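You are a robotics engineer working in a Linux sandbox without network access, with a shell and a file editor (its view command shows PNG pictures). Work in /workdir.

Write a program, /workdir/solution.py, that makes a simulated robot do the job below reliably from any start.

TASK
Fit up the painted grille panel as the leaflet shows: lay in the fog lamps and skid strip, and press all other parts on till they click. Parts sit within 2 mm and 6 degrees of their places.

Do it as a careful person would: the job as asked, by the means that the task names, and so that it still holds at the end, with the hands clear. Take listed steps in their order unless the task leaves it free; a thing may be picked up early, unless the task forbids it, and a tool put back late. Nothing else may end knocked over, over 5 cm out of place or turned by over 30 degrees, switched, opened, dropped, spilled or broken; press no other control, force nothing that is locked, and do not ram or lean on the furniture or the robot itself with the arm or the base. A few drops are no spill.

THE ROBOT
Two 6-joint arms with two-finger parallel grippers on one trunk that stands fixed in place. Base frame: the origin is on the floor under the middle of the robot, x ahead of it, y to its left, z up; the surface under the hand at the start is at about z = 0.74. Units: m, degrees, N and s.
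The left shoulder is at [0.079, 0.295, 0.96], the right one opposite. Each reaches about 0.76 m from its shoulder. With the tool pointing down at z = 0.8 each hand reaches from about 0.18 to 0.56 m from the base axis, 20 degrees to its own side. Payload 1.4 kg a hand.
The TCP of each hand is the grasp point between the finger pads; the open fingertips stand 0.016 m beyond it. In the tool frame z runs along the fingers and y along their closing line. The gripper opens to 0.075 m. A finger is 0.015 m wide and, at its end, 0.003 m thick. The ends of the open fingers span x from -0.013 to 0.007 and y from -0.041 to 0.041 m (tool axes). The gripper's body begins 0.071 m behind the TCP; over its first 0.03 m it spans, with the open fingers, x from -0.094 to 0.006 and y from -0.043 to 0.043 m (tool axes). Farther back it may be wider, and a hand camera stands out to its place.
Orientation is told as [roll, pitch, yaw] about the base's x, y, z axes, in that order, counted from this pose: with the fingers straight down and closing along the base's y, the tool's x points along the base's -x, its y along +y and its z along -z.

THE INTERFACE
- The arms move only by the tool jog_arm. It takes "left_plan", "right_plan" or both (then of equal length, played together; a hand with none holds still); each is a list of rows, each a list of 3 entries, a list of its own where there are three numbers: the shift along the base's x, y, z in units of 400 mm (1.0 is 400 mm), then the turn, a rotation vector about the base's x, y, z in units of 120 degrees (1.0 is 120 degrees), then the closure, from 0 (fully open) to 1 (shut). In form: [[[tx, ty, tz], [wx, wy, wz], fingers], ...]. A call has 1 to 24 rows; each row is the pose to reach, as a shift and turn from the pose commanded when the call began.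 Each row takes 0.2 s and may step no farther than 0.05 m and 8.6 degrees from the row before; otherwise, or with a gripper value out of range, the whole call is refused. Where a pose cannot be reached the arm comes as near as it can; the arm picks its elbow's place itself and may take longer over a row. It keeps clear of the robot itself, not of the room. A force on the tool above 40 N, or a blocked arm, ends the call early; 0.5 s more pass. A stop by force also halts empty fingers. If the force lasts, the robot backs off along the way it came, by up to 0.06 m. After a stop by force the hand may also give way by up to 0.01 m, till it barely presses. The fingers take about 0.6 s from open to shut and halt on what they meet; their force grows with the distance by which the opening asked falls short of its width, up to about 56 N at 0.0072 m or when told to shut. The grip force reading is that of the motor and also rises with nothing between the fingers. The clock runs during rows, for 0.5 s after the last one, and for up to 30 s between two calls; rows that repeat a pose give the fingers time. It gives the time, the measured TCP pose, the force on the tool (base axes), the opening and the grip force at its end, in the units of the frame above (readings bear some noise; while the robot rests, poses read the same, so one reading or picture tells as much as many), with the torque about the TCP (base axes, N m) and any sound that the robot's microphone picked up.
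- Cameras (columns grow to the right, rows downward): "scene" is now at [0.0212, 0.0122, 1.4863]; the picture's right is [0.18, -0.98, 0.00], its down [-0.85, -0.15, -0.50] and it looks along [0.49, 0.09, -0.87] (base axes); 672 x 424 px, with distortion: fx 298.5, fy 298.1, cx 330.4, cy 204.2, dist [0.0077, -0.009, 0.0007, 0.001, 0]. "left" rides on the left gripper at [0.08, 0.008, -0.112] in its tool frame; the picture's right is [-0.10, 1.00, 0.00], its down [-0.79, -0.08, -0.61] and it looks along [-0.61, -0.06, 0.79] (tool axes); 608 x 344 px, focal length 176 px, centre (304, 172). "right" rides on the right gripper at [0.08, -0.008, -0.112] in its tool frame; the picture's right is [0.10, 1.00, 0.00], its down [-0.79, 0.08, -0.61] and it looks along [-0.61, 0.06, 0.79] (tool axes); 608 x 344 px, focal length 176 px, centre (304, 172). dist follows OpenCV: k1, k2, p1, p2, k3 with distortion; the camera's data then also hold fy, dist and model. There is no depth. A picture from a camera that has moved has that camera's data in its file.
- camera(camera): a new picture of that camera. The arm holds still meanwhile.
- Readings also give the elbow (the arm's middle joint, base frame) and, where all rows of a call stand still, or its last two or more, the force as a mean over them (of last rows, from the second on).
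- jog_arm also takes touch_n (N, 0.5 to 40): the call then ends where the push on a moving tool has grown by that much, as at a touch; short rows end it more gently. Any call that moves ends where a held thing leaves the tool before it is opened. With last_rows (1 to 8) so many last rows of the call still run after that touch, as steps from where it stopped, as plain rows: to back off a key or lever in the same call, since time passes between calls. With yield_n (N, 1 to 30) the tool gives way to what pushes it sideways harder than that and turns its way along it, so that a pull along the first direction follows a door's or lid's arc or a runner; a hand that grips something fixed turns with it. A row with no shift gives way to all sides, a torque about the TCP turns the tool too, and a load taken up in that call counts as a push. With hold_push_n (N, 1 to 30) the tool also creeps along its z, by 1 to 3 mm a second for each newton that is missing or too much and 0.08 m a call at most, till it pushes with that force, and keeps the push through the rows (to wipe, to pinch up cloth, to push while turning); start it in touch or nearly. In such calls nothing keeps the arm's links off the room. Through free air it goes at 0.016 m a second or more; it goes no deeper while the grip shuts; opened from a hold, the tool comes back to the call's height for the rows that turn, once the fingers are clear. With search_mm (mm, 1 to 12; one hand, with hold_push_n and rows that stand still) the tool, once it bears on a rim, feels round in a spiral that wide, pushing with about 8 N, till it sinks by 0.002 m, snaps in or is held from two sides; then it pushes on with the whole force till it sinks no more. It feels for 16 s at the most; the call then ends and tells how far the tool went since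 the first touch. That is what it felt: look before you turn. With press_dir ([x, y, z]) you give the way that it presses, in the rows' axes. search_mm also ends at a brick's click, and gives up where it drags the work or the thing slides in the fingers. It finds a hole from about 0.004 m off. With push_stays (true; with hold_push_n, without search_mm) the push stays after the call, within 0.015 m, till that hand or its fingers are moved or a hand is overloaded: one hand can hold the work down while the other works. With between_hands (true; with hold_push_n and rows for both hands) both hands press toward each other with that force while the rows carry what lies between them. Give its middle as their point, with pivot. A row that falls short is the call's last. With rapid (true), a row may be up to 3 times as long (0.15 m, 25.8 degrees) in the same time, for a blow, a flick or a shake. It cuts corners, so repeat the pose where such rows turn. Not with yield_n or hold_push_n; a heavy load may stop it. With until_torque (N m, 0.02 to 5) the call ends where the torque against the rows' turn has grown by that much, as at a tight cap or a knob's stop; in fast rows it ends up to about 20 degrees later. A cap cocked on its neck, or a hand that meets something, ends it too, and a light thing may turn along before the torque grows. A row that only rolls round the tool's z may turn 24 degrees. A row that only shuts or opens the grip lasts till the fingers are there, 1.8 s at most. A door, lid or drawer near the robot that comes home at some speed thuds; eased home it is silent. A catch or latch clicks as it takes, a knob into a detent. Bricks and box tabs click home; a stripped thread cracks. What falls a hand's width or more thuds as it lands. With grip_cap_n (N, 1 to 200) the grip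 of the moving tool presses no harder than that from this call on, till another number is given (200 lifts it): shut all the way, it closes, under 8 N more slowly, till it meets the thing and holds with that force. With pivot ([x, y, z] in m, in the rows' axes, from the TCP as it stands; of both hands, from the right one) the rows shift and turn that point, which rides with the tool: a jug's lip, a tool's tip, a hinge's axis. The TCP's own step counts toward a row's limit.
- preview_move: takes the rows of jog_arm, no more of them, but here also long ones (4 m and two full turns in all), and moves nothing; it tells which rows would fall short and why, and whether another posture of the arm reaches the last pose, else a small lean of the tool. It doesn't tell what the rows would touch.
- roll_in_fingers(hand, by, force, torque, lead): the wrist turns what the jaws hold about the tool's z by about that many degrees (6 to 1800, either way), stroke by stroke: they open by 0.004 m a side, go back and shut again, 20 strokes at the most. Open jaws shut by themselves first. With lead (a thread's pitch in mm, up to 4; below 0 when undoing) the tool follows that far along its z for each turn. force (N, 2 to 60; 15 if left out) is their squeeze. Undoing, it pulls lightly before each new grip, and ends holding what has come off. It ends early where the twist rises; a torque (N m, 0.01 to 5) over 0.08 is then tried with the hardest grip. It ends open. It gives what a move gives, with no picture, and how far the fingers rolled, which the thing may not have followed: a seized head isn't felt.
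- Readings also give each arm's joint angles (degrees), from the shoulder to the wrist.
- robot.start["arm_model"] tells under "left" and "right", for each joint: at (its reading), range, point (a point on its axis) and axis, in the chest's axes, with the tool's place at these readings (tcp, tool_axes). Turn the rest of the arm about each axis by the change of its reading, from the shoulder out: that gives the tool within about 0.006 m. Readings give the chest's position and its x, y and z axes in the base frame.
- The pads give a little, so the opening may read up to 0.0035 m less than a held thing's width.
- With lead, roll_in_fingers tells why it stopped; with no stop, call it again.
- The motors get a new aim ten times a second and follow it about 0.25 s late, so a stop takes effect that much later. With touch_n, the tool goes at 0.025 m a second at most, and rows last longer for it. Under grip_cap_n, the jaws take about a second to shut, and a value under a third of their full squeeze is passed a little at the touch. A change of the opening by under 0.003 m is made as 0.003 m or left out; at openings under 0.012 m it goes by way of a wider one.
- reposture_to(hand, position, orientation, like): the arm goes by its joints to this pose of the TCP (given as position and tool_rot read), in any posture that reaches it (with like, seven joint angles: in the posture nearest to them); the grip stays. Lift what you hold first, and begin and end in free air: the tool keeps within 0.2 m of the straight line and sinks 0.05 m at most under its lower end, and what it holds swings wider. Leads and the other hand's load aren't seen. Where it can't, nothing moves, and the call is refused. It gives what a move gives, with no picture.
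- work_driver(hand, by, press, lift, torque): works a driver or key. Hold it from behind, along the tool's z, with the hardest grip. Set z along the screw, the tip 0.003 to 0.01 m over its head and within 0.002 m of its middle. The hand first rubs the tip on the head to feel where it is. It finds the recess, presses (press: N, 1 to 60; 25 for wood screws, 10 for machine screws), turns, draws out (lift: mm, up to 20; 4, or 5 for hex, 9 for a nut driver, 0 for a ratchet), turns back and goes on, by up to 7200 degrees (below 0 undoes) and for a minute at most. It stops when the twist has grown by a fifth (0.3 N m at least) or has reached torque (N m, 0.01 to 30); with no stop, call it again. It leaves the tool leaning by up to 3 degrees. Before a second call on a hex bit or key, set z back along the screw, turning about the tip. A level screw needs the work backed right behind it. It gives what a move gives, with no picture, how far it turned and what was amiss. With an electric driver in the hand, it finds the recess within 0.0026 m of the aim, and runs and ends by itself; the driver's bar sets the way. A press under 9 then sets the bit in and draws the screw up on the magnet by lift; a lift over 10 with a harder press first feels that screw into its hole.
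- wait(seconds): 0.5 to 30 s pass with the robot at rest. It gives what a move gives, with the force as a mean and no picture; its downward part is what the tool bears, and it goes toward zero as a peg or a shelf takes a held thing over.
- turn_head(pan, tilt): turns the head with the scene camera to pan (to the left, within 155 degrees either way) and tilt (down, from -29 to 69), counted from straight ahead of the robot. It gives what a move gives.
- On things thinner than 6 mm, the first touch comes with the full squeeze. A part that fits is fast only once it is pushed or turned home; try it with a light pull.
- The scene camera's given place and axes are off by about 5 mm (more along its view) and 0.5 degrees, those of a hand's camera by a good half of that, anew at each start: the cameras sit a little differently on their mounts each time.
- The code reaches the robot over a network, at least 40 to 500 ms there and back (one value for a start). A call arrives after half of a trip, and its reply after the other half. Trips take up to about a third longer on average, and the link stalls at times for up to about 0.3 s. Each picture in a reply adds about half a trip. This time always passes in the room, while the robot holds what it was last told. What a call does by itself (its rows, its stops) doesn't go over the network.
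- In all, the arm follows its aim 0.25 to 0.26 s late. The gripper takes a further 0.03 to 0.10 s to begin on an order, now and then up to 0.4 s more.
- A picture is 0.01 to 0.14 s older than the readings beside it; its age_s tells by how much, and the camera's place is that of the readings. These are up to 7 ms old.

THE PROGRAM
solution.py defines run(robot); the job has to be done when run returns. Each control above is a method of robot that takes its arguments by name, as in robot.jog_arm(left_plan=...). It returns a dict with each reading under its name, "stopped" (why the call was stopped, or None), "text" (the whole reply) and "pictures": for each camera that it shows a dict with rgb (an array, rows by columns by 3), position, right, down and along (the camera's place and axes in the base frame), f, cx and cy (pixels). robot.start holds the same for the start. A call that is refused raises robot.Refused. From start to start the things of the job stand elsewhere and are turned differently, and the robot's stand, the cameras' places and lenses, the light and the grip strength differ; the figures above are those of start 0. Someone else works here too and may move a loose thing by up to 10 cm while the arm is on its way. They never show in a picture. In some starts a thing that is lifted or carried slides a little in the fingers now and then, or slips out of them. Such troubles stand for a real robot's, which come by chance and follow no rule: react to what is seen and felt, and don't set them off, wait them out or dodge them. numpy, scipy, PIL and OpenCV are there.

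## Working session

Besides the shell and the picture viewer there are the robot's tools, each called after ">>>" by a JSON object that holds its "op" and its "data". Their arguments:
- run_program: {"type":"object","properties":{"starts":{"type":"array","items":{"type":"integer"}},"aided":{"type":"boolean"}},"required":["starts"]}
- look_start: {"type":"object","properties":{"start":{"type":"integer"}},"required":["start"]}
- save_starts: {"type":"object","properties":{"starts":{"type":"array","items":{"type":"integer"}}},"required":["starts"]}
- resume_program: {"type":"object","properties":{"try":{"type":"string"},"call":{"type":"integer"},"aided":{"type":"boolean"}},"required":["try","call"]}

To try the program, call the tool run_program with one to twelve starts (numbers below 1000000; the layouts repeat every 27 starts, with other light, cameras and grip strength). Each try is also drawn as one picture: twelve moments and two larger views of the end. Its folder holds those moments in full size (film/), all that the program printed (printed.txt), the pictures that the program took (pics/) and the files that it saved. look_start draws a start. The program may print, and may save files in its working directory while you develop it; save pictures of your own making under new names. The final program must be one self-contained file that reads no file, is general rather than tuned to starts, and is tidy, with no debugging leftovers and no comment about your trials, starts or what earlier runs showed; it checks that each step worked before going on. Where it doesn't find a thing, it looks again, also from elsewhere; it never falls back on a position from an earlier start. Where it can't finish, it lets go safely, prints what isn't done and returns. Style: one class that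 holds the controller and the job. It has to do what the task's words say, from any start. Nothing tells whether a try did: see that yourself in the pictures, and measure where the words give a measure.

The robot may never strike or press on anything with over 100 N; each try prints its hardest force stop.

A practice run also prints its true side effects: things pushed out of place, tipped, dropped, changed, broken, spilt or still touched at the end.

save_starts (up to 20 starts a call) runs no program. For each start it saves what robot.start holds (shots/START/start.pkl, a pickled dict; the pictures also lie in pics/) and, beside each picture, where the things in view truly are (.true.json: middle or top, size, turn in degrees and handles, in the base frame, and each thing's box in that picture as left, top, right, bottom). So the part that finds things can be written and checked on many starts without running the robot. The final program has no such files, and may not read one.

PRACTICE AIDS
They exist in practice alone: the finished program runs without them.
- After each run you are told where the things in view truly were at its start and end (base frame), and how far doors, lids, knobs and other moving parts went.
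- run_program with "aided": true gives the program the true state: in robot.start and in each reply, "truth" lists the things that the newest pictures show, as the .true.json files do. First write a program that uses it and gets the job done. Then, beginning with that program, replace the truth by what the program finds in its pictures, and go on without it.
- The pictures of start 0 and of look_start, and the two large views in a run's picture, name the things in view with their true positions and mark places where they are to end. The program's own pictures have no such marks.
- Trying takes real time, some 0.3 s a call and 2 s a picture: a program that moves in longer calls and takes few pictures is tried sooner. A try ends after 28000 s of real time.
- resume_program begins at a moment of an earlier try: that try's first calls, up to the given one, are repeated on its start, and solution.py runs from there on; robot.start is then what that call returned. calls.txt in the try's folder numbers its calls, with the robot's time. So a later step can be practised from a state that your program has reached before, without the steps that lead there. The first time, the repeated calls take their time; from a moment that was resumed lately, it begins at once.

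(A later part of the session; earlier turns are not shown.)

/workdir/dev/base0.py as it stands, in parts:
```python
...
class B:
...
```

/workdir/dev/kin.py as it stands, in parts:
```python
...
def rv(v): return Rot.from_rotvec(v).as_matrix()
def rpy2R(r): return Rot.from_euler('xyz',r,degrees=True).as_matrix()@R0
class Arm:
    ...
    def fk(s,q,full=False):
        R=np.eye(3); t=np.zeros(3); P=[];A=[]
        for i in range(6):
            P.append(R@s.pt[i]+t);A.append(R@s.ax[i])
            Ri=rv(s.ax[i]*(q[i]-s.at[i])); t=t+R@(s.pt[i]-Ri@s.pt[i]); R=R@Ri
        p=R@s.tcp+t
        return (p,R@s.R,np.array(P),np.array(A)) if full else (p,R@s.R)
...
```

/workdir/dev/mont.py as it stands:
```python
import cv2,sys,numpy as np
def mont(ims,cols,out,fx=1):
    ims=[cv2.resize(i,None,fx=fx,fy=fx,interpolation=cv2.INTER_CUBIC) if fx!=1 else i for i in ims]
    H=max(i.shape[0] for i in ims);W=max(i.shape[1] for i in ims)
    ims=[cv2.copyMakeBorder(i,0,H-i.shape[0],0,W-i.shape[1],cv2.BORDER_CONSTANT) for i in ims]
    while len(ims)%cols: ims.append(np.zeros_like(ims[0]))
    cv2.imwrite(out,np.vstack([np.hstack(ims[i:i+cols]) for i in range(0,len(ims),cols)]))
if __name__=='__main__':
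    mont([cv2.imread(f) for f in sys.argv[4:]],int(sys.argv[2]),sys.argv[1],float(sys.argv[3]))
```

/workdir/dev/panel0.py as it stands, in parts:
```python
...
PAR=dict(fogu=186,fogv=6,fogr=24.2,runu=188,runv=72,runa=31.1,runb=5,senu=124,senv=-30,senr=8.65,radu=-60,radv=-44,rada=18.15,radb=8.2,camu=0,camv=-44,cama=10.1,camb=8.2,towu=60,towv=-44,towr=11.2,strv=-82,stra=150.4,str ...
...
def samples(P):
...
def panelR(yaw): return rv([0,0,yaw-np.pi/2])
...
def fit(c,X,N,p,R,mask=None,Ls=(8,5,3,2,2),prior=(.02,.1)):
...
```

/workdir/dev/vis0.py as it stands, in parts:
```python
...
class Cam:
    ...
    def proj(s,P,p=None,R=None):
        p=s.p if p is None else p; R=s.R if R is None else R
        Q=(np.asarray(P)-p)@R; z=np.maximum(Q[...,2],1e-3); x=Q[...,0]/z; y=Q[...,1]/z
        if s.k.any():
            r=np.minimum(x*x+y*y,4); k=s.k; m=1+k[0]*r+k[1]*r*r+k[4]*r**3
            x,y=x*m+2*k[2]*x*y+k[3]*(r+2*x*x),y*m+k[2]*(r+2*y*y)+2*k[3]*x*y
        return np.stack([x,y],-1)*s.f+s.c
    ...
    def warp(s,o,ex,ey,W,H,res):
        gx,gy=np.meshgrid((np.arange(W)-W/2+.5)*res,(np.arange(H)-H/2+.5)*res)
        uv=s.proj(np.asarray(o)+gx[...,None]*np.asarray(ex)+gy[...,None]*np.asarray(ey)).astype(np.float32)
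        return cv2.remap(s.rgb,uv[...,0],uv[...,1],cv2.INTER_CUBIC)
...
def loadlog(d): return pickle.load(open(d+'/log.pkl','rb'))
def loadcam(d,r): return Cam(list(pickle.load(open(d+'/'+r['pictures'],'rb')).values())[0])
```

View /workdir/v/a.png

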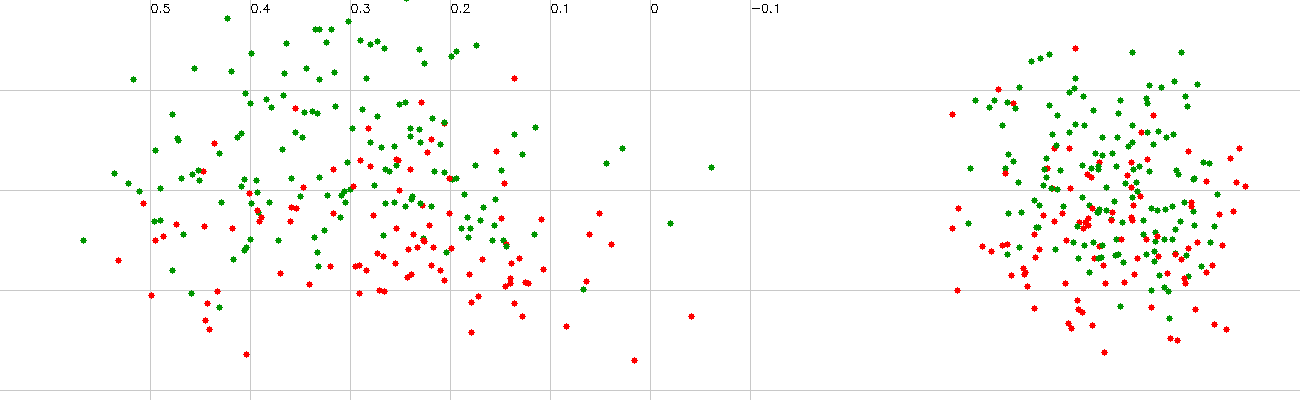

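View /workdir/v/b.png

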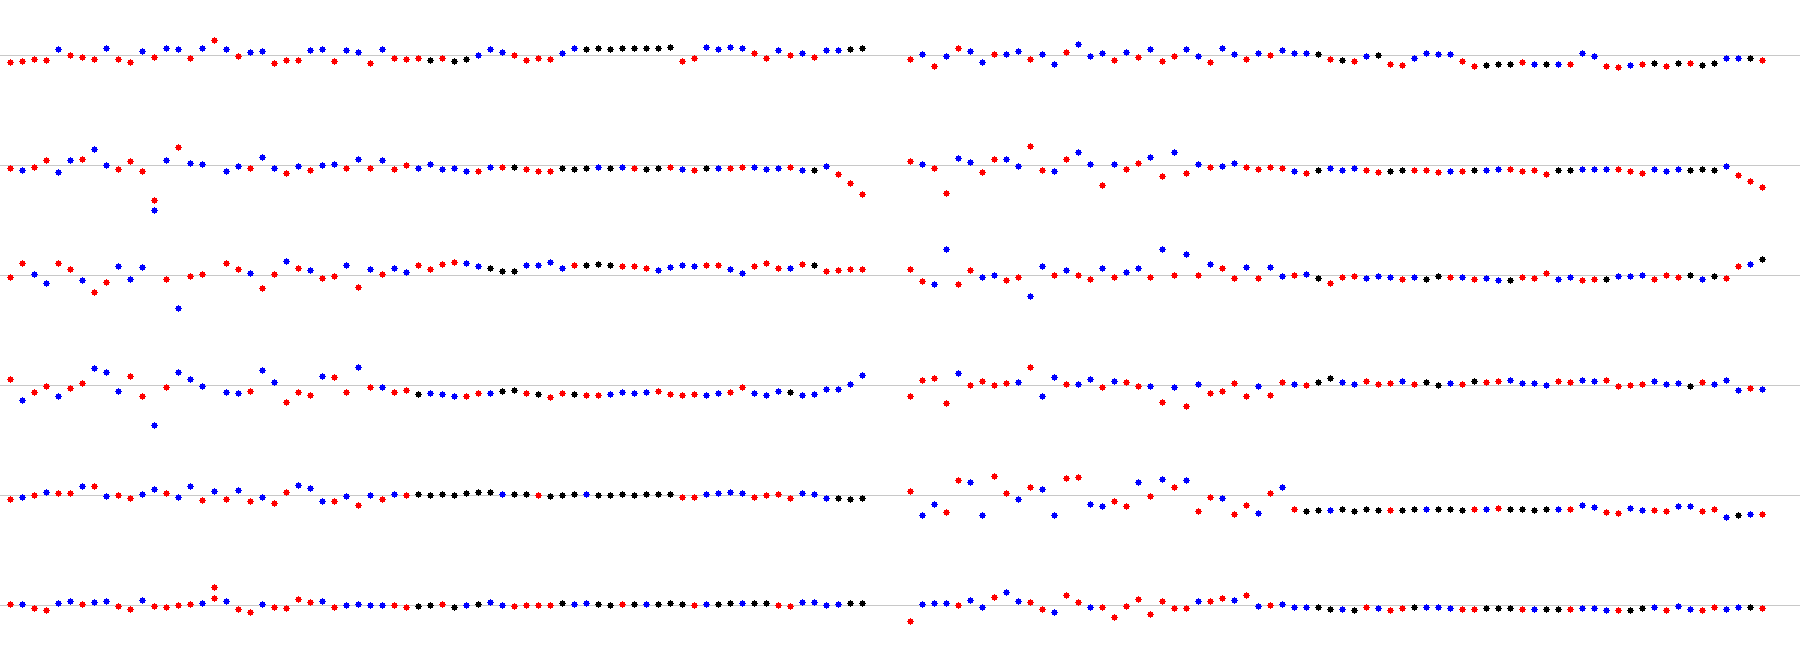

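```bash
cd /workdir; rm v/*.png; cat > /tmp/b.py <<'EOF'
import pickle,re,numpy as np,sys,itertools
sys.path.insert(0,'/workdir/dev')
from kin import *
o=pickle.load(open('/workdir/runs/005_start0/prev.pkl','rb'))+pickle.load(open('/workdir/runs/005_start1/prev.pkl','rb'))
st=pickle.load(open(f'/workdir/shots/0/start.pkl','rb')); a=Arm(st['arm_model']['left'],np.array(st['chest position']))
F=[];Y=[]
for p,R,q,t in o:
    _,_,P,A=a.fk(q,True); f={}
    for n,c in dict(cam=p+R@[.08,0,-.112],tcp=p,j5=P[3],j6=P[4],j7=P[5],elb=P[2],body=p+R@[-.044,0,-.08]).items():
        f[n+'x']=c[0]; f[n+'r']=np.hypot(c[0]-.06,c[1]-.3); f[n+'r0']=np.hypot(c[0],c[1]); f[n+'z']=c[2];f[n+'y']=c[1]
    for j in range(6): f['q%d'%j]=np.degrees(q[j]); f['-q%d'%j]=-np.degrees(q[j])
    f['-q23']=-np.degrees(q[2]+.4*q[3])
    F.append(f);Y.append('body' in t)
Y=np.array(Y); rem=np.ones(len(Y),bool); print(Y.sum(),len(Y))
K=list(F[0]); X={k:np.array([f[k] for f in F]) for k in K}
C=[(k,t,X[k]<t) for k in K for t in np.quantile(X[k],np.linspace(.02,1,30))]; M=np.array([c[2] for c in C]).astype(np.float32)
for it in range(4):
    w=(rem*(Y*1.-1.5*~Y)).astype(np.float32); S=(M*w)@M.T; i,j=np.unravel_index(S.argmax(),S.shape); m=C[i][2]&C[j][2]&rem
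    print(C[i][:2],C[j][:2],(m&Y).sum(),(m&~Y).sum()); rem&=~m
EOF
python3 /tmp/b.py
cat > dev/calib2.py <<'EOF'
import sys; sys.path.insert(0,'/workdir/dev')
from panel0 import *
from kin import Arm,rpy2R
from scipy.optimize import least_squares
V,MK=pickle.load(open('/workdir/dev/V.pkl','rb')); pans=pickle.load(open('/workdir/dev/panels.pkl','rb'))
lg=lambda R:Rot.from_matrix(R).as_rotvec()
np.set_printoptions(precision=2)
def grav(P,A,p,R):
    ms=[(1.5,(P[1]+P[2])/2,1),(1.0,(P[2]+P[3])/2,2),(.47,(P[3]+P[4])/2,3),(.4,P[5],4),(.7,p+R@[-.025,0,-.09],5)]
    return np.array([sum(A[j]@np.cross(c-P[j],[0,0,-9.81*m]) for m,c,k in ms if k>=j) for j in range(6)])
def fkb(s,Q):
    R=np.tile(np.eye(3),(len(Q),1,1)); t=np.zeros((len(Q),3))
    for i in range(6):
        Ri=rv(s.ax[i]*(Q[:,i]-s.at[i])[:,None]); t=t+np.einsum('nij,nj->ni',R,s.pt[i]-Ri@s.pt[i]); R=R@Ri
    return R@s.tcp+t,R@s.R
OUTP={}
for st in (0,1,7):
  s0=pickle.load(open(f'/workdir/shots/{st}/start.pkl','rb')); o,a=pans[st]; o=o+[.002,0,0]; o[2]=.773
  D={}
  for h in('left','right'):
    A_=Arm(s0['arm_model'][h],np.array(s0['chest position'])); vs=[v for v in V if v['st']==st and v['h']==h and v['good']]
    last=None; bl=np.zeros(6)
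    for v in vs:
        pt=np.array(v['rd'][h+'_position']);Rt=rpy2R(v['rd'][h+'_tool_rot'])
        q0=np.radians(np.array(v['rd'][h+'_joint angles'])[[0,1,3,4,5,6]]); p,R,P,A=A_.fk(q0,True); v['fkerr']=np.r_[(p-pt)*1e3,np.degrees(lg(R@Rt.T))]
        v['q']=q0; v['g']=grav(P,A,p,R); v['mp']=R.T@(v['cp']-p); v['mR']=R.T@v['cR']; v['m2']=np.r_[Rt.T@(v['cp']-pt)*1e3,np.degrees(lg(Rt.T@v['cR']))]
        if last is not None: bl=np.clip(bl-(q0-last)/np.radians(.15),-1,1)
        last=q0; v['bl']=bl
    if st==0: print('fk err',np.abs([v['fkerr'] for v in vs]).max(0),'mount',np.mean([v['m2'] for v in vs],0))
    D[h]=(A_,{k:np.array([v[k] for v in vs]) for k in('q','g','mp','mR','bl','p','R','tag')})
  for name,pr in [('off',[.05]*6+[.003]*3+[.006]*3+[1e-9]*18),('flex',[.05]*6+[.003]*3+[.006]*3+[1e-9,.003,.005,.02,.02,.05]+[1e-9]*12),('all',[.05]*6+[.003]*3+[.006]*3+[1e-9,.003,.005,.02,.02,.05]+[.003]*6+[1e-9]*3+[.005]*3)]:
    def res(x,full=False):
        out=[];Rp=panelR(a+x[3])
        for k,h in enumerate(D):
            A_,d=D[h]; y=x[4+30*k:34+30*k]
            p,R=fkb(A_,d['q']+y[:6]+d['g']*y[12:18]+d['bl']*y[18:24]+np.tanh(d['g']/[1,1,1,.1,.05,.02])*y[24:30]); Rc=R@d['mR']
            c=p+np.einsum('nij,nj->ni',R,d['mp']+y[6:9]); Rc=Rc@rv(y[9:12])
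            r=np.c_[(o+x[:3]+d['p']@Rp.T-c)*2e3,lg(Rp@d['R']@Rc.transpose(0,2,1))*400]
            out.append((r,d,y) if full else r[np.char.endswith(d['tag'],'panel')].ravel())
        return out if full else np.r_[np.concatenate(out),x/np.r_[[.02]*4,pr,pr]]
    x=least_squares(res,np.zeros(64),loss='soft_l1',f_scale=2,x_scale=np.r_[[.02]*4,pr,pr],max_nfev=25).x
    print(st,name,'panel',(o+x[:3])*1e3,np.degrees(a+x[3]).round(2),end=' ')
    for r,d,y in res(x,True): print('mad',(np.median(abs(r[:32]),0)*1.48/[2,2,2,7,7,7]),end=' ')
    print()
  for (r,d,y),h in zip(res(x,True),D):
      print('  off',np.degrees(y[:6]),'mount',y[6:9]*1e3,np.degrees(y[9:12]),'flex',np.degrees(y[13:18]),'bl',np.degrees(y[18:24]),'gs',np.degrees(y[27:]))
      Rt=d['R']@(d['mR']@rv(y[9:12])).transpose(0,2,1); pt=d['p']-np.einsum('nij,nj->ni',Rt,d['mp']+y[6:9]); print('     touch tcp z',pt[-3:,2]*1e3,'tip',(pt+Rt@[0,0,.016])[-3:].ravel()*1e3,'dz',r[-3:,2]/2)
      OUTP[st,h]=(o+x[:3],a+x[3],y)
pickle.dump(OUTP,open('/workdir/dev/cal.pkl','wb'))
EOF
python3 dev/calib2.py
```

```text
96 240
('bodyx', np.float64(0.233785471682343)) ('bodyr0', np.float64(0.49479611538125906)) 79 4
('camx', np.float64(0.17855755357427677)) ('camz', np.float64(0.8518196025184992)) 10 2
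('tcpr', np.float64(0.16208795946079077)) ('-q5', np.float64(-4.204625863776093)) 5 0
('camy', np.float64(0.4001936152950108)) ('tcpx', np.float64(0.18406758079295654)) 2 0
fk err [0.63 0.71 0.81 0.12 0.14 0.11] mount [  79.88    7.99 -112.5   -28.49  -31.37   91.73]
fk err [0.58 0.65 1.02 0.1  0.15 0.13] mount [  79.98   -8.39 -111.93  -30.6   -27.73   81.07]
0 off panel [472.46 106.86 771.98] 6.79 mad [0.59 1.27 0.58 0.19 0.19 0.14] mad [0.65 0.53 0.42 0.16 0.14 0.16] 
0 flex panel [471.21 106.83 775.59] 6.8 mad [0.57 1.08 0.37 0.1  0.12 0.15] mad [0.55 0.59 0.43 0.09 0.07 0.16] 
0 all panel [472.3  106.28 774.37] 6.69 mad [0.4  0.38 0.47 0.11 0.12 0.06] mad [0.45 0.76 0.41 0.06 0.07 0.15] 
  off [-0.49 -0.65  0.19  1.68  0.31 -1.2 ] mount [ 1.53  0.74 -1.06] [-0.1  -0.11 -0.09] flex [ 0.06 -0.01  0.28 -0.23  0.01] bl [ 0.14  0.03 -0.    0.01  0.06  0.06] gs [0.16 0.15 0.04]
     touch tcp z [16.97 16.72 16.6 ] tip [-167.48  -22.24    1.39 -167.73  -22.25    1.14 -167.65  -21.52    1.03] dz [-0.54  0.63  2.17]
  off [ 0.97 -1.3   0.48 -0.89  0.46 -2.1 ] mount [ 4.4  -0.58  2.26] [-0.11  0.08  0.04] flex [ 0.06  0.08  0.29 -0.52  0.23] bl [ 0.05  0.02  0.    0.01  0.04 -0.  ] gs [0.03 0.19 0.  ]
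     touch tcp z [17.18 17.35 17.25] tip [170.28 -56.05   1.81 170.1  -55.43   1.98 170.57 -55.49   1.88] dz [0.19 0.8  2.36]
1 off panel [ 451.19 -116.12  774.25] -3.56 mad [1.21 1.28 0.99 0.13 0.22 0.34] mad [0.62 1.   1.64 0.53 0.26 0.19] 
1 flex panel [ 449.89 -116.48  779.41] -3.57 mad [1.19 0.84 0.55 0.14 0.24 0.28] mad [0.61 0.64 0.91 0.4  0.19 0.22] 
1 all panel [ 450.73 -116.29  779.2 ] -3.57 mad [1.18 0.94 0.65 0.14 0.17 0.3 ] mad [0.35 0.42 0.9  0.4  0.16 0.15] 
  off [-2.1   0.73 -3.76  5.64  0.55 -3.05] mount [ 0.91 -0.61  3.12] [0.07 0.13 0.21] flex [ 0.01  0.32  0.75 -0.35  0.18] bl [ 0.11  0.04 -0.01 -0.06  0.04 -0.09] gs [-0.2   0.15  0.24]
     touch tcp z [18.88 18.79 18.53] tip [-182.73  -54.8     3.26 -182.97  -55.01    3.17 -182.83  -55.11    2.9 ] dz [0.36 2.28 5.06]
  off [ 1.74 -2.15 -0.18 -0.94 -0.04 -1.73] mount [-0.75 -0.08 -0.33] [-0.32 -0.13 -0.14] flex [ 0.17 -0.03  0.85  0.34 -0.24] bl [0.11 0.06 0.01 0.02 0.   0.08] gs [-0.03  0.01  0.05]
     touch tcp z [16.6  17.06 16.45] tip [168.16 -23.07   1.34 168.15 -22.3    1.81 168.43 -22.69   1.19] dz [0.68 1.22 1.61]
7 off panel [456.59  18.08 772.04] 2.6 mad [0.91 1.29 0.97 0.25 0.15 0.21] mad [0.94 1.14 1.51 0.28 0.13 0.2 ] 
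7 flex panel [455.27  17.47 776.15] 2.56 mad [1.05 1.06 0.93 0.15 0.17 0.24] mad [0.96 0.73 1.06 0.22 0.15 0.17] 
7 all panel [457.06  17.17 775.5 ] 2.49 mad [0.61 0.64 0.82 0.18 0.12 0.2 ] mad [0.62 0.53 1.11 0.19 0.13 0.14] 
  off [-2.72  0.15 -0.44  3.45  0.77  1.89] mount [ 2.19 -1.79  1.19] [-0.13 -0.06 -0.04] flex [ 0.06 -0.03  0.31 -0.89  1.62] bl [ 0.17  0.03 -0.04 -0.06  0.02 -0.  ] gs [0.17 0.22 0.05]
     touch tcp z [17.33 16.87 17.46] tip [-177.53  -41.      1.71 -177.94  -41.1     1.25 -177.15  -40.94    1.85] dz [0.38 1.91 3.9 ]
  off [ 2.75 -1.03 -0.67 -3.94  0.02 -5.5 ] mount [-0.23  0.53 -5.24] [-0.13  0.3   0.12] flex [ 0.09  0.09 -0.01 -0.78 -0.01] bl [ 0.13  0.03 -0.   -0.   -0.01  0.04] gs [0.14 0.19 0.02]
     touch tcp z [16.02 16.39 15.94] tip [160.7  -39.06   0.92 160.49 -38.61   1.31 160.42 -38.75   0.86] dz [-0.34 -0.06  0.3 ]
```

```bash
cd /workdir
python3 - <<'EOF'
s=open('/workdir/dev/calib2.py').read()
s=s.replace("        v['q']=q0;","""        J=np.vstack([np.cross(A,p-P).T*1e4,A.T*573,np.eye(6)*573]); q0=q0+np.linalg.lstsq(J,np.r_[(pt-p)*1e4,lg(Rt@R.T)*573,np.zeros(6)],rcond=None)[0]; p,R,P,A=A_.fk(q0,True)
        v['q']=q0;""")
a=s.index("  for name,pr in")
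s=s[:a]+'''  base=dict(off=[.05]*6,mp=[.003]*3,mr=[.006]*3,flex=[0,.003,.005,.02,.02,.05],bl=[.003]*6,gs=[0,0,0,.005,.005,.005])
  ext=dict(gain=[.03]*6,bp=[.01]*3,br=[.02,.02,0],quad=[.02]*6,tp=[.02]*3,tr=[.05]*3,pt=[.003]*18,ax=[.02]*18)
  import copy
  for add in [[],['gain'],['bp'],['br'],['tp','tr'],['pt'],['ax'],['bp','br','gain']]:
    G={**base,**{k:ext[k] for k in add}}; pr=np.maximum(np.concatenate(list(G.values())),1e-9); n=len(pr)
    def un(y):
        u={k:np.zeros(len(v)) for k,v in ext.items()}; i=0
        for k,v in G.items(): u[k]=y[i:i+len(v)]; i+=len(v)
        return u
    def res(x,full=False):
        out=[];Rp=panelR(a+x[3])
        for k,h in enumerate(D):
            A_,d=D[h]; y=un(x[4+n*k:4+n+n*k]); dq=d['q']-np.radians([0,40,70,50,90,0]); A2=copy.copy(A_); A2.pt=A_.pt+y['pt'].reshape(6,3); A2.ax=A_.ax+np.cross(y['ax'].reshape(6,3),A_.ax)
            p,R=fkb(A2,d['q']+y['off']+d['g']*y['flex']+d['bl']*y['bl']+np.tanh(d['g']/[1,1,1,.1,.05,.02])*y['gs']+dq*y['gain']+dq**2*y['quad'])
            p=p+R@y['tp']; R=R@rv(y['tr']); B=rv(y['br']); p=(p-A_.pt[0])@B.T+A_.pt[0]+y['bp']; R=B@R
            c=p+np.einsum('nij,nj->ni',R,d['mp']+y['mp']); Rc=R@d['mR']@rv(y['mr'])
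            r=np.c_[(o+x[:3]+d['p']@Rp.T-c)*2e3,lg(Rp@d['R']@Rc.transpose(0,2,1))*400]
            out.append((r,d,y) if full else r[np.char.endswith(d['tag'],'panel')].ravel())
        return out if full else np.r_[np.concatenate(out),x/np.r_[[.01]*4,pr,pr]]
    sol=least_squares(res,np.zeros(4+2*n),loss='soft_l1',f_scale=2,x_scale=np.r_[[.02]*4,pr,pr],max_nfev=20); sol=least_squares(res,sol.x,loss='cauchy',f_scale=3,x_scale=np.r_[[.02]*4,pr,pr],max_nfev=10); x=sol.x
    print(st,add,round(sol.cost),'panel',x[:3]*1e3,np.degrees(x[3]).round(2),end=' ')
    for r,d,y in res(x,True): m=(np.median(abs(r[:32]),0)*1.48/[2,2,2,7,7,7]); print('mad %.2f %.2f'%(m[:3].mean(),m[3:].mean()),end=' ')
    print()
  for (r,d,y),h in zip(res(x,True),D): print('   ',{k:(v*1e3 if k in('mp','bp') else np.degrees(v)).round(1).tolist() for k,v in y.items() if k in('off','bp','br','gain')})
'''
open('/workdir/dev/calib3.py','w').write(s)
EOF
timeout 550 python3 -u dev/calib3.py
```

```text
fk err [0.63 0.71 0.81 0.12 0.14 0.11] mount [  79.88    7.99 -112.5   -28.49  -31.37   91.73]
fk err [0.58 0.65 1.02 0.1  0.15 0.13] mount [  79.98   -8.39 -111.93  -30.6   -27.73   81.07]
0 [] 133 panel [-10.6   10.44   0.82] 0.72 mad 0.38 0.09 mad 0.52 0.10 
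0 ['gain'] 127 panel [-9.87 10.08  0.67] 0.69 mad 0.32 0.11 mad 0.48 0.10 
0 ['bp'] 125 panel [-5.81  2.99  1.29] -0.08 mad 0.34 0.10 mad 0.48 0.09 
0 ['br'] 121 panel [-10.87  10.66   1.36] 0.75 mad 0.34 0.08 mad 0.50 0.09 
0 ['tp', 'tr'] 132 panel [-10.59  10.44   0.76] 0.72 mad 0.38 0.09 mad 0.52 0.10 
0 ['pt'] 121 panel [-9.5   9.9   3.93] 0.63 mad 0.33 0.09 mad 0.43 0.09 
0 ['ax'] 116 panel [-10.68  10.96   1.53] 0.83 mad 0.34 0.07 mad 0.45 0.08 
0 ['bp', 'br', 'gain'] 110 panel [-5.95  3.14  1.77] -0.07 mad 0.30 0.07 mad 0.45 0.09 
    {'gain': [-0.0, 0.9, 0.0, -0.3, -0.4, 0.0], 'bp': [7.6, -2.5, -2.1], 'br': [-0.0, -0.4, -0.0], 'off': [0.2, 0.7, -0.6, 2.2, 0.2, -1.3]}
    {'gain': [-0.0, 0.4, 0.1, 0.1, -0.1, 0.0], 'bp': [-1.5, -0.6, 0.3], 'br': [-0.2, -0.1, 0.0], 'off': [0.0, -0.9, 0.2, -0.8, 0.2, -2.2]}
1 [] 460 panel [-0.52  9.65  5.73] 2.45 mad 0.83 0.19 mad 0.54 0.23 
1 ['gain'] 417 panel [0.09 7.16 5.5 ] 2.15 mad 0.72 0.18 mad 0.54 0.23 
1 ['bp'] 439 panel [-2.64  0.39  5.81] 1.09 mad 0.88 0.19 mad 0.58 0.23 
1 ['br'] 334 panel [-1.56 10.02  5.74] 2.47 mad 0.79 0.15 mad 0.39 0.06 
1 ['tp', 'tr'] 458 panel [-0.51  9.63  5.67] 2.45 mad 0.83 0.19 mad 0.54 0.23 
1 ['pt'] 411 panel [-2.03  7.38  6.89] 2.18 mad 0.76 0.18 mad 0.49 0.22 
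1 ['ax'] 302 panel [-0.65  9.38  5.52] 2.32 mad 0.69 0.12 mad 0.36 0.06 
1 ['bp', 'br', 'gain'] 288 panel [-2.32 -0.92  3.39] 0.98 mad 0.73 0.16 mad 0.30 0.05 
    {'gain': [-0.8, 1.3, 1.2, 2.3, -1.3, 0.1], 'bp': [7.8, 1.6, -5.1], 'br': [-0.3, -0.9, -0.0], 'off': [-0.0, 2.6, -3.3, 5.6, 0.2, -3.0]}
    {'gain': [0.1, 0.1, -0.1, -0.2, 0.1, 0.0], 'bp': [-5.1, -0.7, 1.6], 'br': [-0.1, -1.3, 0.0], 'off': [0.2, 0.4, 0.2, -1.9, -0.6, -1.7]}
7 [] 328 panel [ 1.06 15.18  1.88] 2.54 mad 0.68 0.17 mad 0.71 0.15 
7 ['gain'] 310 panel [ 2.09 14.46  3.24] 2.45 mad 0.66 0.15 mad 0.64 0.15 
7 ['bp'] 292 panel [1.14 2.17 2.9 ] 0.73 mad 0.56 0.16 mad 0.60 0.14 
7 ['br'] 215 panel [ 0.21 15.29  3.07] 2.53 mad 0.40 0.12 mad 0.43 0.08 
7 ['tp', 'tr'] 325 panel [ 1.06 15.18  1.91] 2.54 mad 0.68 0.17 mad 0.71 0.15 
7 ['pt'] 284 panel [ 1.13 10.67  5.84] 1.75 mad 0.51 0.15 mad 0.53 0.15 
7 ['ax'] 199 panel [ 0.3  15.29  3.32] 2.56 mad 0.41 0.09 mad 0.33 0.08 
7 ['bp', 'br', 'gain'] 180 panel [0.5  2.26 3.87] 0.74 mad 0.38 0.09 mad 0.32 0.07 
    {'gain': [0.2, 0.9, 0.2, -0.1, 0.2, 0.1], 'bp': [9.3, -2.9, -5.3], 'br': [0.2, -0.8, 0.0], 'off': [-1.4, 0.6, -0.8, 4.6, 0.2, 1.7]}
    {'gain': [-0.0, -0.1, 0.0, -0.1, -0.6, -0.0], 'bp': [-10.0, 0.6, 1.4], 'br': [-0.2, -0.8, 0.0], 'off': [0.8, -0.2, -0.4, -3.8, -0.6, -5.5]}
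```

```bash
cd /workdir; cat > /tmp/b.py <<'EOF'
import sys; sys.path.insert(0,'/workdir/dev')
from panel0 import *
from scipy.optimize import least_squares
np.set_printoptions(precision=1)
X,N,I=samples(PAR); pans=pickle.load(open('/workdir/dev/panels.pkl','rb')); Z=[]
for i in range(27):
    s=pickle.load(open(f'/workdir/shots/{i}/start.pkl','rb')); c=Cam(s['pictures']['scene'])
    T=[t for t in json.load(open(f'/workdir/shots/{i}/pics/000_scene.true.json'))['things'] if 'box' in t]
    P=np.array([t['centre'] for t in T]); B=np.array([t['box'] for t in T]); uv=(B[:,:2]+B[:,2:])/2
    x=least_squares(lambda x:np.r_[(c.proj(P,c.p+x[:3],rv(x[3:])@c.R)-uv).ravel()/.5,x/.03],np.zeros(6),loss='soft_l1').x
    x=least_squares(lambda x:np.r_[(c.proj(P,c.p+x[:3],rv(x[3:])@c.R)-uv).ravel()/.5,x/.03],x,loss='cauchy').x
    o,a=pans[i]; Rp=panelR(a)
    p,R,m=fit(c,X,N,(c.p-o-[.006,0,.007])@Rp,Rp.T@c.R,Ls=(4,3,2,2,1.5),prior=(1,1))
    R1=c.R@R.T; R2=rv(x[3:])@c.R@R.T; o2=c.p+x[:3]-R2@p; Z.append(np.r_[o2[2]*1e3,np.degrees(R2[:2,2]),np.degrees(R1[:2,2]),(c.p-R1@p)[2]*1e3])
    if i<12: print(i,x[:3]*1e3,np.degrees(x[3:]),'tilt read',np.degrees(R1[:2,2]),'true',np.degrees(R2[:2,2]),o2*1e3)
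np.set_printoptions(precision=2);print(np.median(Z,0),np.std(Z,0))
EOF
python3 /tmp/b.py
```

```text
0 [ 4.9  2.4 -7.5] [0.2 0.5 0.4] tilt read [-0.3  0.2] true [0.3 0. ] [480.7 103.3 770.5]
1 [-3.9 -7.2 -4.7] [ 0.  -0.3  0.6] tilt read [ 0.6 -0.4] true [ 0.2 -0.4] [ 453.  -127.9  769.3]
2 [-2.1 -4.6  5.1] [ 0.4 -0.3 -0.2] tilt read [0.7 0.4] true [0.4 0. ] [475.9  -0.7 770.2]
3 [ 4.   0.8 -1.9] [ 0.2 -0.  -0.1] tilt read [0.3 0.4] true [0.3 0.2] [538.5  15.4 772.3]
4 [ 5.2  5.4 -0.8] [0.3 0.4 0.1] tilt read [0.  0.4] true [0.4 0.1] [489.2  -7.3 767.6]
5 [ 1.6  4.7 -5. ] [-0. -0. -0.] tilt read [-0.2 -0.2] true [-0.2 -0.2] [542.5 -19.2 769.9]
6 [ 3.2  1.9 -5.4] [-0.3 -0.6 -0.2] tilt read [ 0.7 -0.2] true [0.  0.1] [501.5 -54.3 771.8]
7 [-6.2 -3.  -7.4] [-0.1 -0.6  0.4] tilt read [ 0.5 -0.3] true [-0.2 -0.2] [458.2   1.1 771.3]
8 [-2.6  1.9 -4.3] [ 0.4 -0.6  0.1] tilt read [0.5 0.2] true [-0.1 -0.1] [466.4  51.8 770.8]
9 [10.3  5.8  1.9] [ 0.3  0.6 -0.2] tilt read [0.2 0.5] true [0.8 0.2] [578.9  16.6 769.9]
10 [1.7 4.6 5. ] [0.1 0.2 0.1] tilt read [-0.1  0.4] true [0.1 0.3] [476.8 -36.1 770.3]
11 [-4.7 10.   2.6] [-0.3  0.  -0.4] tilt read [-0.2  0.1] true [-0.1  0.3] [517.9 183.5 773.1]
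[770.86   0.25   0.03   0.33   0.17 772.51] [1.6  0.49 0.35 0.3  0.42 4.15]
```

```bash
cd /workdir
cat > /tmp/b.py <<'EOF'
import sys; sys.path.insert(0,'/workdir/dev')
from panel0 import *
from base0 import rpy2R
from mont import mont
cal=pickle.load(open('/workdir/dev/cal.pkl','rb')); ims=[]
for st,h in ((1,'right'),(0,'left')):
    D=f'/workdir/runs/006_start{st}';L=loadlog(D); y=cal[st,h][2]
    idx=[i for i,(t,r) in enumerate(L) if t==f'cam {h} fing']
    i=idx[-1]; c=loadcam(D,L[i][1]); rd=L[i-1][1]; pt=np.array(rd[h+'_position']);Rt=rpy2R(rd[h+'_tool_rot']); w=rd[h+'_gripper_width']
    c.p=Rt.T@(c.p-pt)+y[6:9]; c.R=Rt.T@c.R@rv(y[9:12])
    for sg in(-1,1):
        im=c.warp([-.025,sg*w/2,-.022],[1,0,0],[0,0,1],480,600,1/6000); im=np.uint8((im/255.)**.5*255)[...,::-1].copy()
        for x in range(-60,20,10): cv2.line(im,(240+(x+25)*6,0),(240+(x+25)*6,600),(0,0,255) if x else (0,255,0))
        for z in range(-70,30,10): cv2.line(im,(0,300+(z+22)*6),(480,300+(z+22)*6),(0,0,255) if z else (0,255,0))
        ims.append(im)
    print([L[i-1][1][h+'_gripper_width'] for i in idx],[L[i-1][1][h+'_grasp_force'] for i in idx])
mont(ims,4,'/workdir/v/a.png')
ims=[np.uint8((loadcam(D,L[i][1]).rgb[130:270,170:450,::-1]/255.)**.5*255) for i in (idx[0],idx[2],idx[5])]
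mont(ims,3,'/workdir/v/b.png',2.28)
a=cv2.imread('/workdir/v/a.png');b=cv2.imread('/workdir/v/b.png'); cv2.imwrite('/workdir/v/a.png',np.vstack([a[:,:b.shape[1]],b]))
EOF
python3 /tmp/b.py
```

```text
[0.0, 0.0109, 0.0229, 0.0369, 0.0559, 0.0749] [32.0, 0.2, 0.1, 0.1, 0.0, 0.2]
[0.0, 0.0111, 0.023, 0.0371, 0.0559, 0.075] [37.4, 0.2, 0.0, 0.1, 0.1, 0.1]
```

View /workdir/v/a.png

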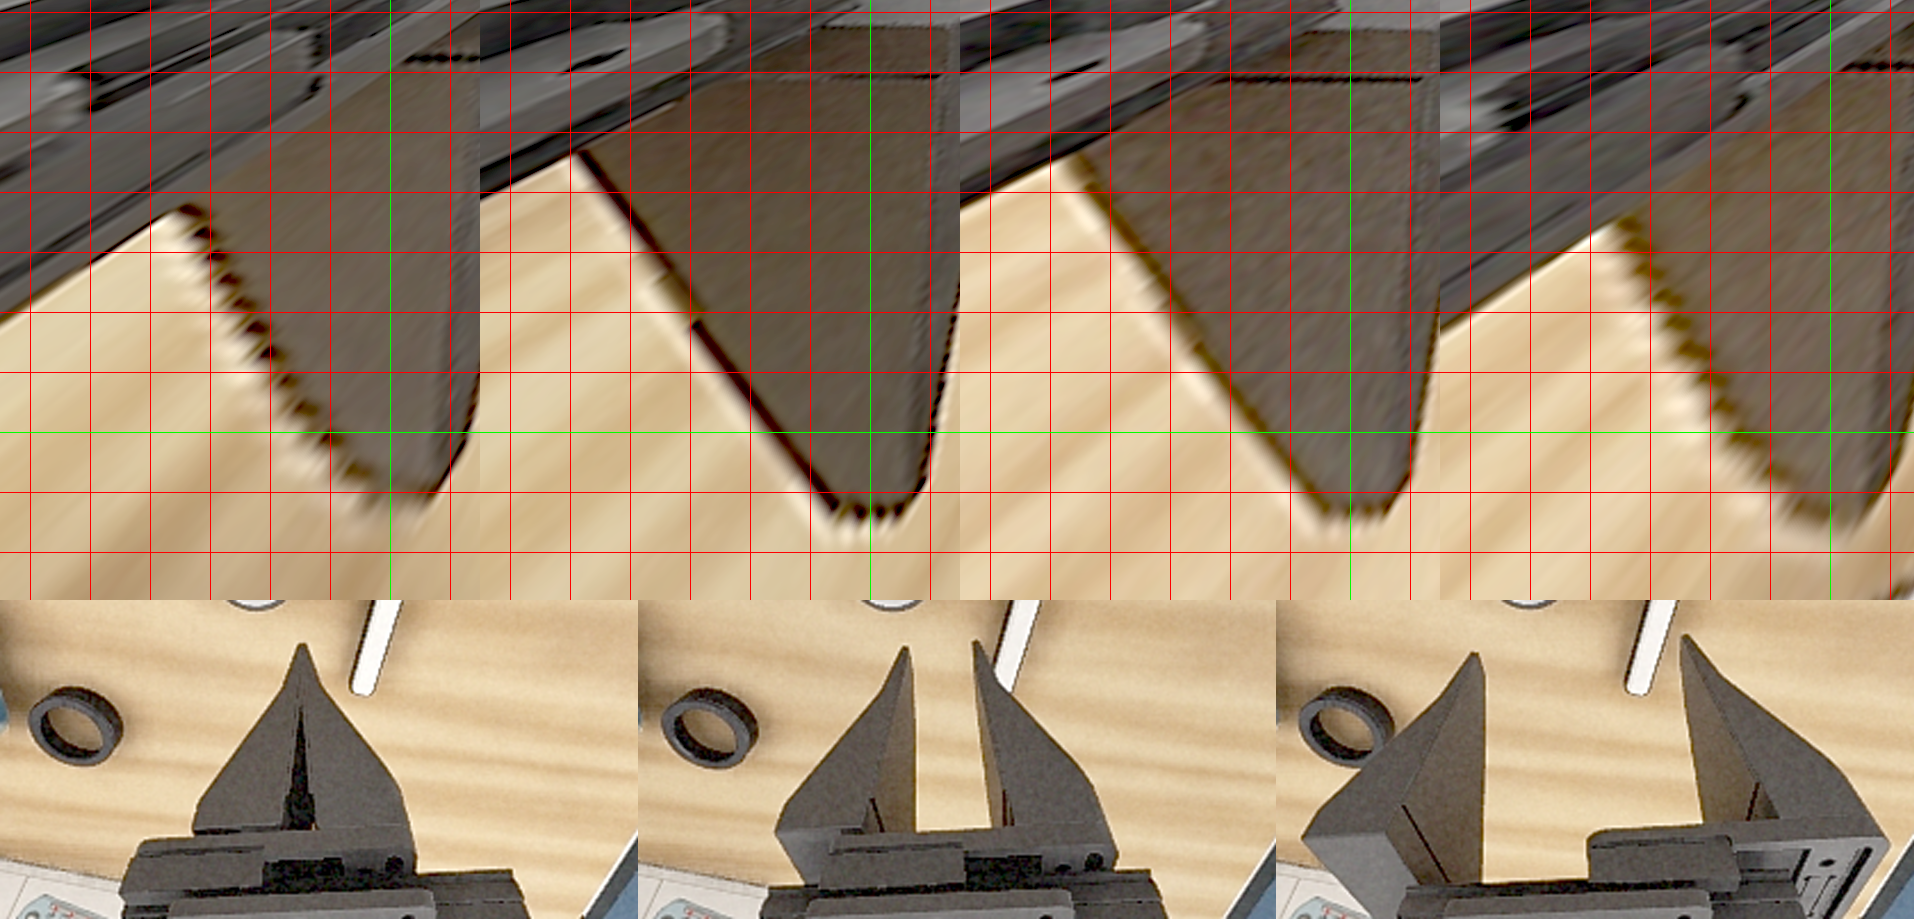

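```bash
cd /workdir; rm v/*.png
cat > dev/calcam.py <<'EOF'
from panel0 import *
from kin import Arm,rpy2R
cal=pickle.load(open('/workdir/dev/cal.pkl','rb'))
def grav(P,A,p,R):
    ms=[(1.5,(P[1]+P[2])/2,1),(1.0,(P[2]+P[3])/2,2),(.47,(P[3]+P[4])/2,3),(.4,P[5],4),(.7,p+R@[-.025,0,-.09],5)]
    return np.array([sum(A[j]@np.cross(c-P[j],[0,0,-9.81*m]) for m,c,k in ms if k>=j) for j in range(6)])
TP={0:([.4807,.1033,.770],5.95),1:([.453,-.1279,.770],-5.3),7:([.4582,.0011,.770],-.3)}
def partviews():
  for st in (0,1,7):
    D=f'/workdir/runs/006_start{st}';L=loadlog(D); s0=pickle.load(open(f'/workdir/shots/{st}/start.pkl','rb'))
    T=json.load(open(f'/workdir/shots/{st}/pics/000_scene.true.json'))['things']
    for i,(t,r) in enumerate(L):
        if ' part ' not in t: continue
        h=t.split()[1]; A_=Arm(s0['arm_model'][h],np.array(s0['chest position'])); o,a,y=cal[st,h]; rd=L[i-1][1]; c=loadcam(D,r)
        q=np.radians(np.array(rd[h+'_joint angles'])[[0,1,3,4,5,6]]); p,R,P,A=A_.fk(q,True); g=grav(P,A,p,R); mp=R.T@(c.p-p);mR=R.T@c.R
        p,R=A_.fk(q+y[:6]+g*y[12:18]+np.tanh(g/[1,1,1,.1,.05,.02])*y[24:30]); G=rv([0,0,np.radians(TP[st][1])-a])
        c.p=G@(p+R@(mp+y[6:9])-o)+TP[st][0]; c.R=G@R@mR@rv(y[9:12])
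        yield st,h,t,c,T
def crop(c,P,size,n=240):
    z=P-c.p;z/=np.linalg.norm(z); ex=np.cross(z,[0,0,1]);ex/=np.linalg.norm(ex)
    return c.warp(P,ex,np.cross(z,ex),n,n,size/n),z
EOF
cat > /tmp/b.py <<'EOF'
import sys; sys.path.insert(0,'/workdir/dev')
from calcam import *
from mont import mont
import collections
C=collections.defaultdict(list)
for st,h,t,c,T in partviews():
    for o in T:
        P=np.array(o['centre']); n=o['name']; Ps=[P]; sz=max(o['size'])*1.3+.012
        if o['size'][0]>.1:
            d=np.array([np.cos(np.radians(o['yaw'])),np.sin(np.radians(o['yaw'])),0])*(o['size'][0]/2-.012); Ps=[P+d,P-d]; sz=.055; n='slat' if 'slat' in n else n
        for P in Ps:
            uv=c.proj(P)
            if 25<uv[1]<135 and 30<uv[0]<580 or (25<uv[1]<300 and (30<uv[0]<160 or 450<uv[0]<580)):
                im,z=crop(c,P,sz,210); C[n].append((((P-c.p)@c.R)[2]*np.linalg.norm(P-c.p),np.degrees(np.arcsin(-z[2])),im))
ims=[]
for n,v in C.items():
    v=sorted([x for x in v if x[0]>0],key=lambda x:x[0]); 
    for lo,hi in((0,28),(28,40),(40,55),(55,90)):
        w=[x for x in v if lo<=x[1]<hi] or v
        im=np.uint8((w[0][2]/255.)**.6*255)[...,::-1].copy(); cv2.putText(im,'%s %d'%(n,w[0][1]),(2,12),0,.4,(255,0,0)); ims.append(im)
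mont(ims,8,'/workdir/v/a.png')
EOF
python3 /tmp/b.py
```

```text
(no output)
```

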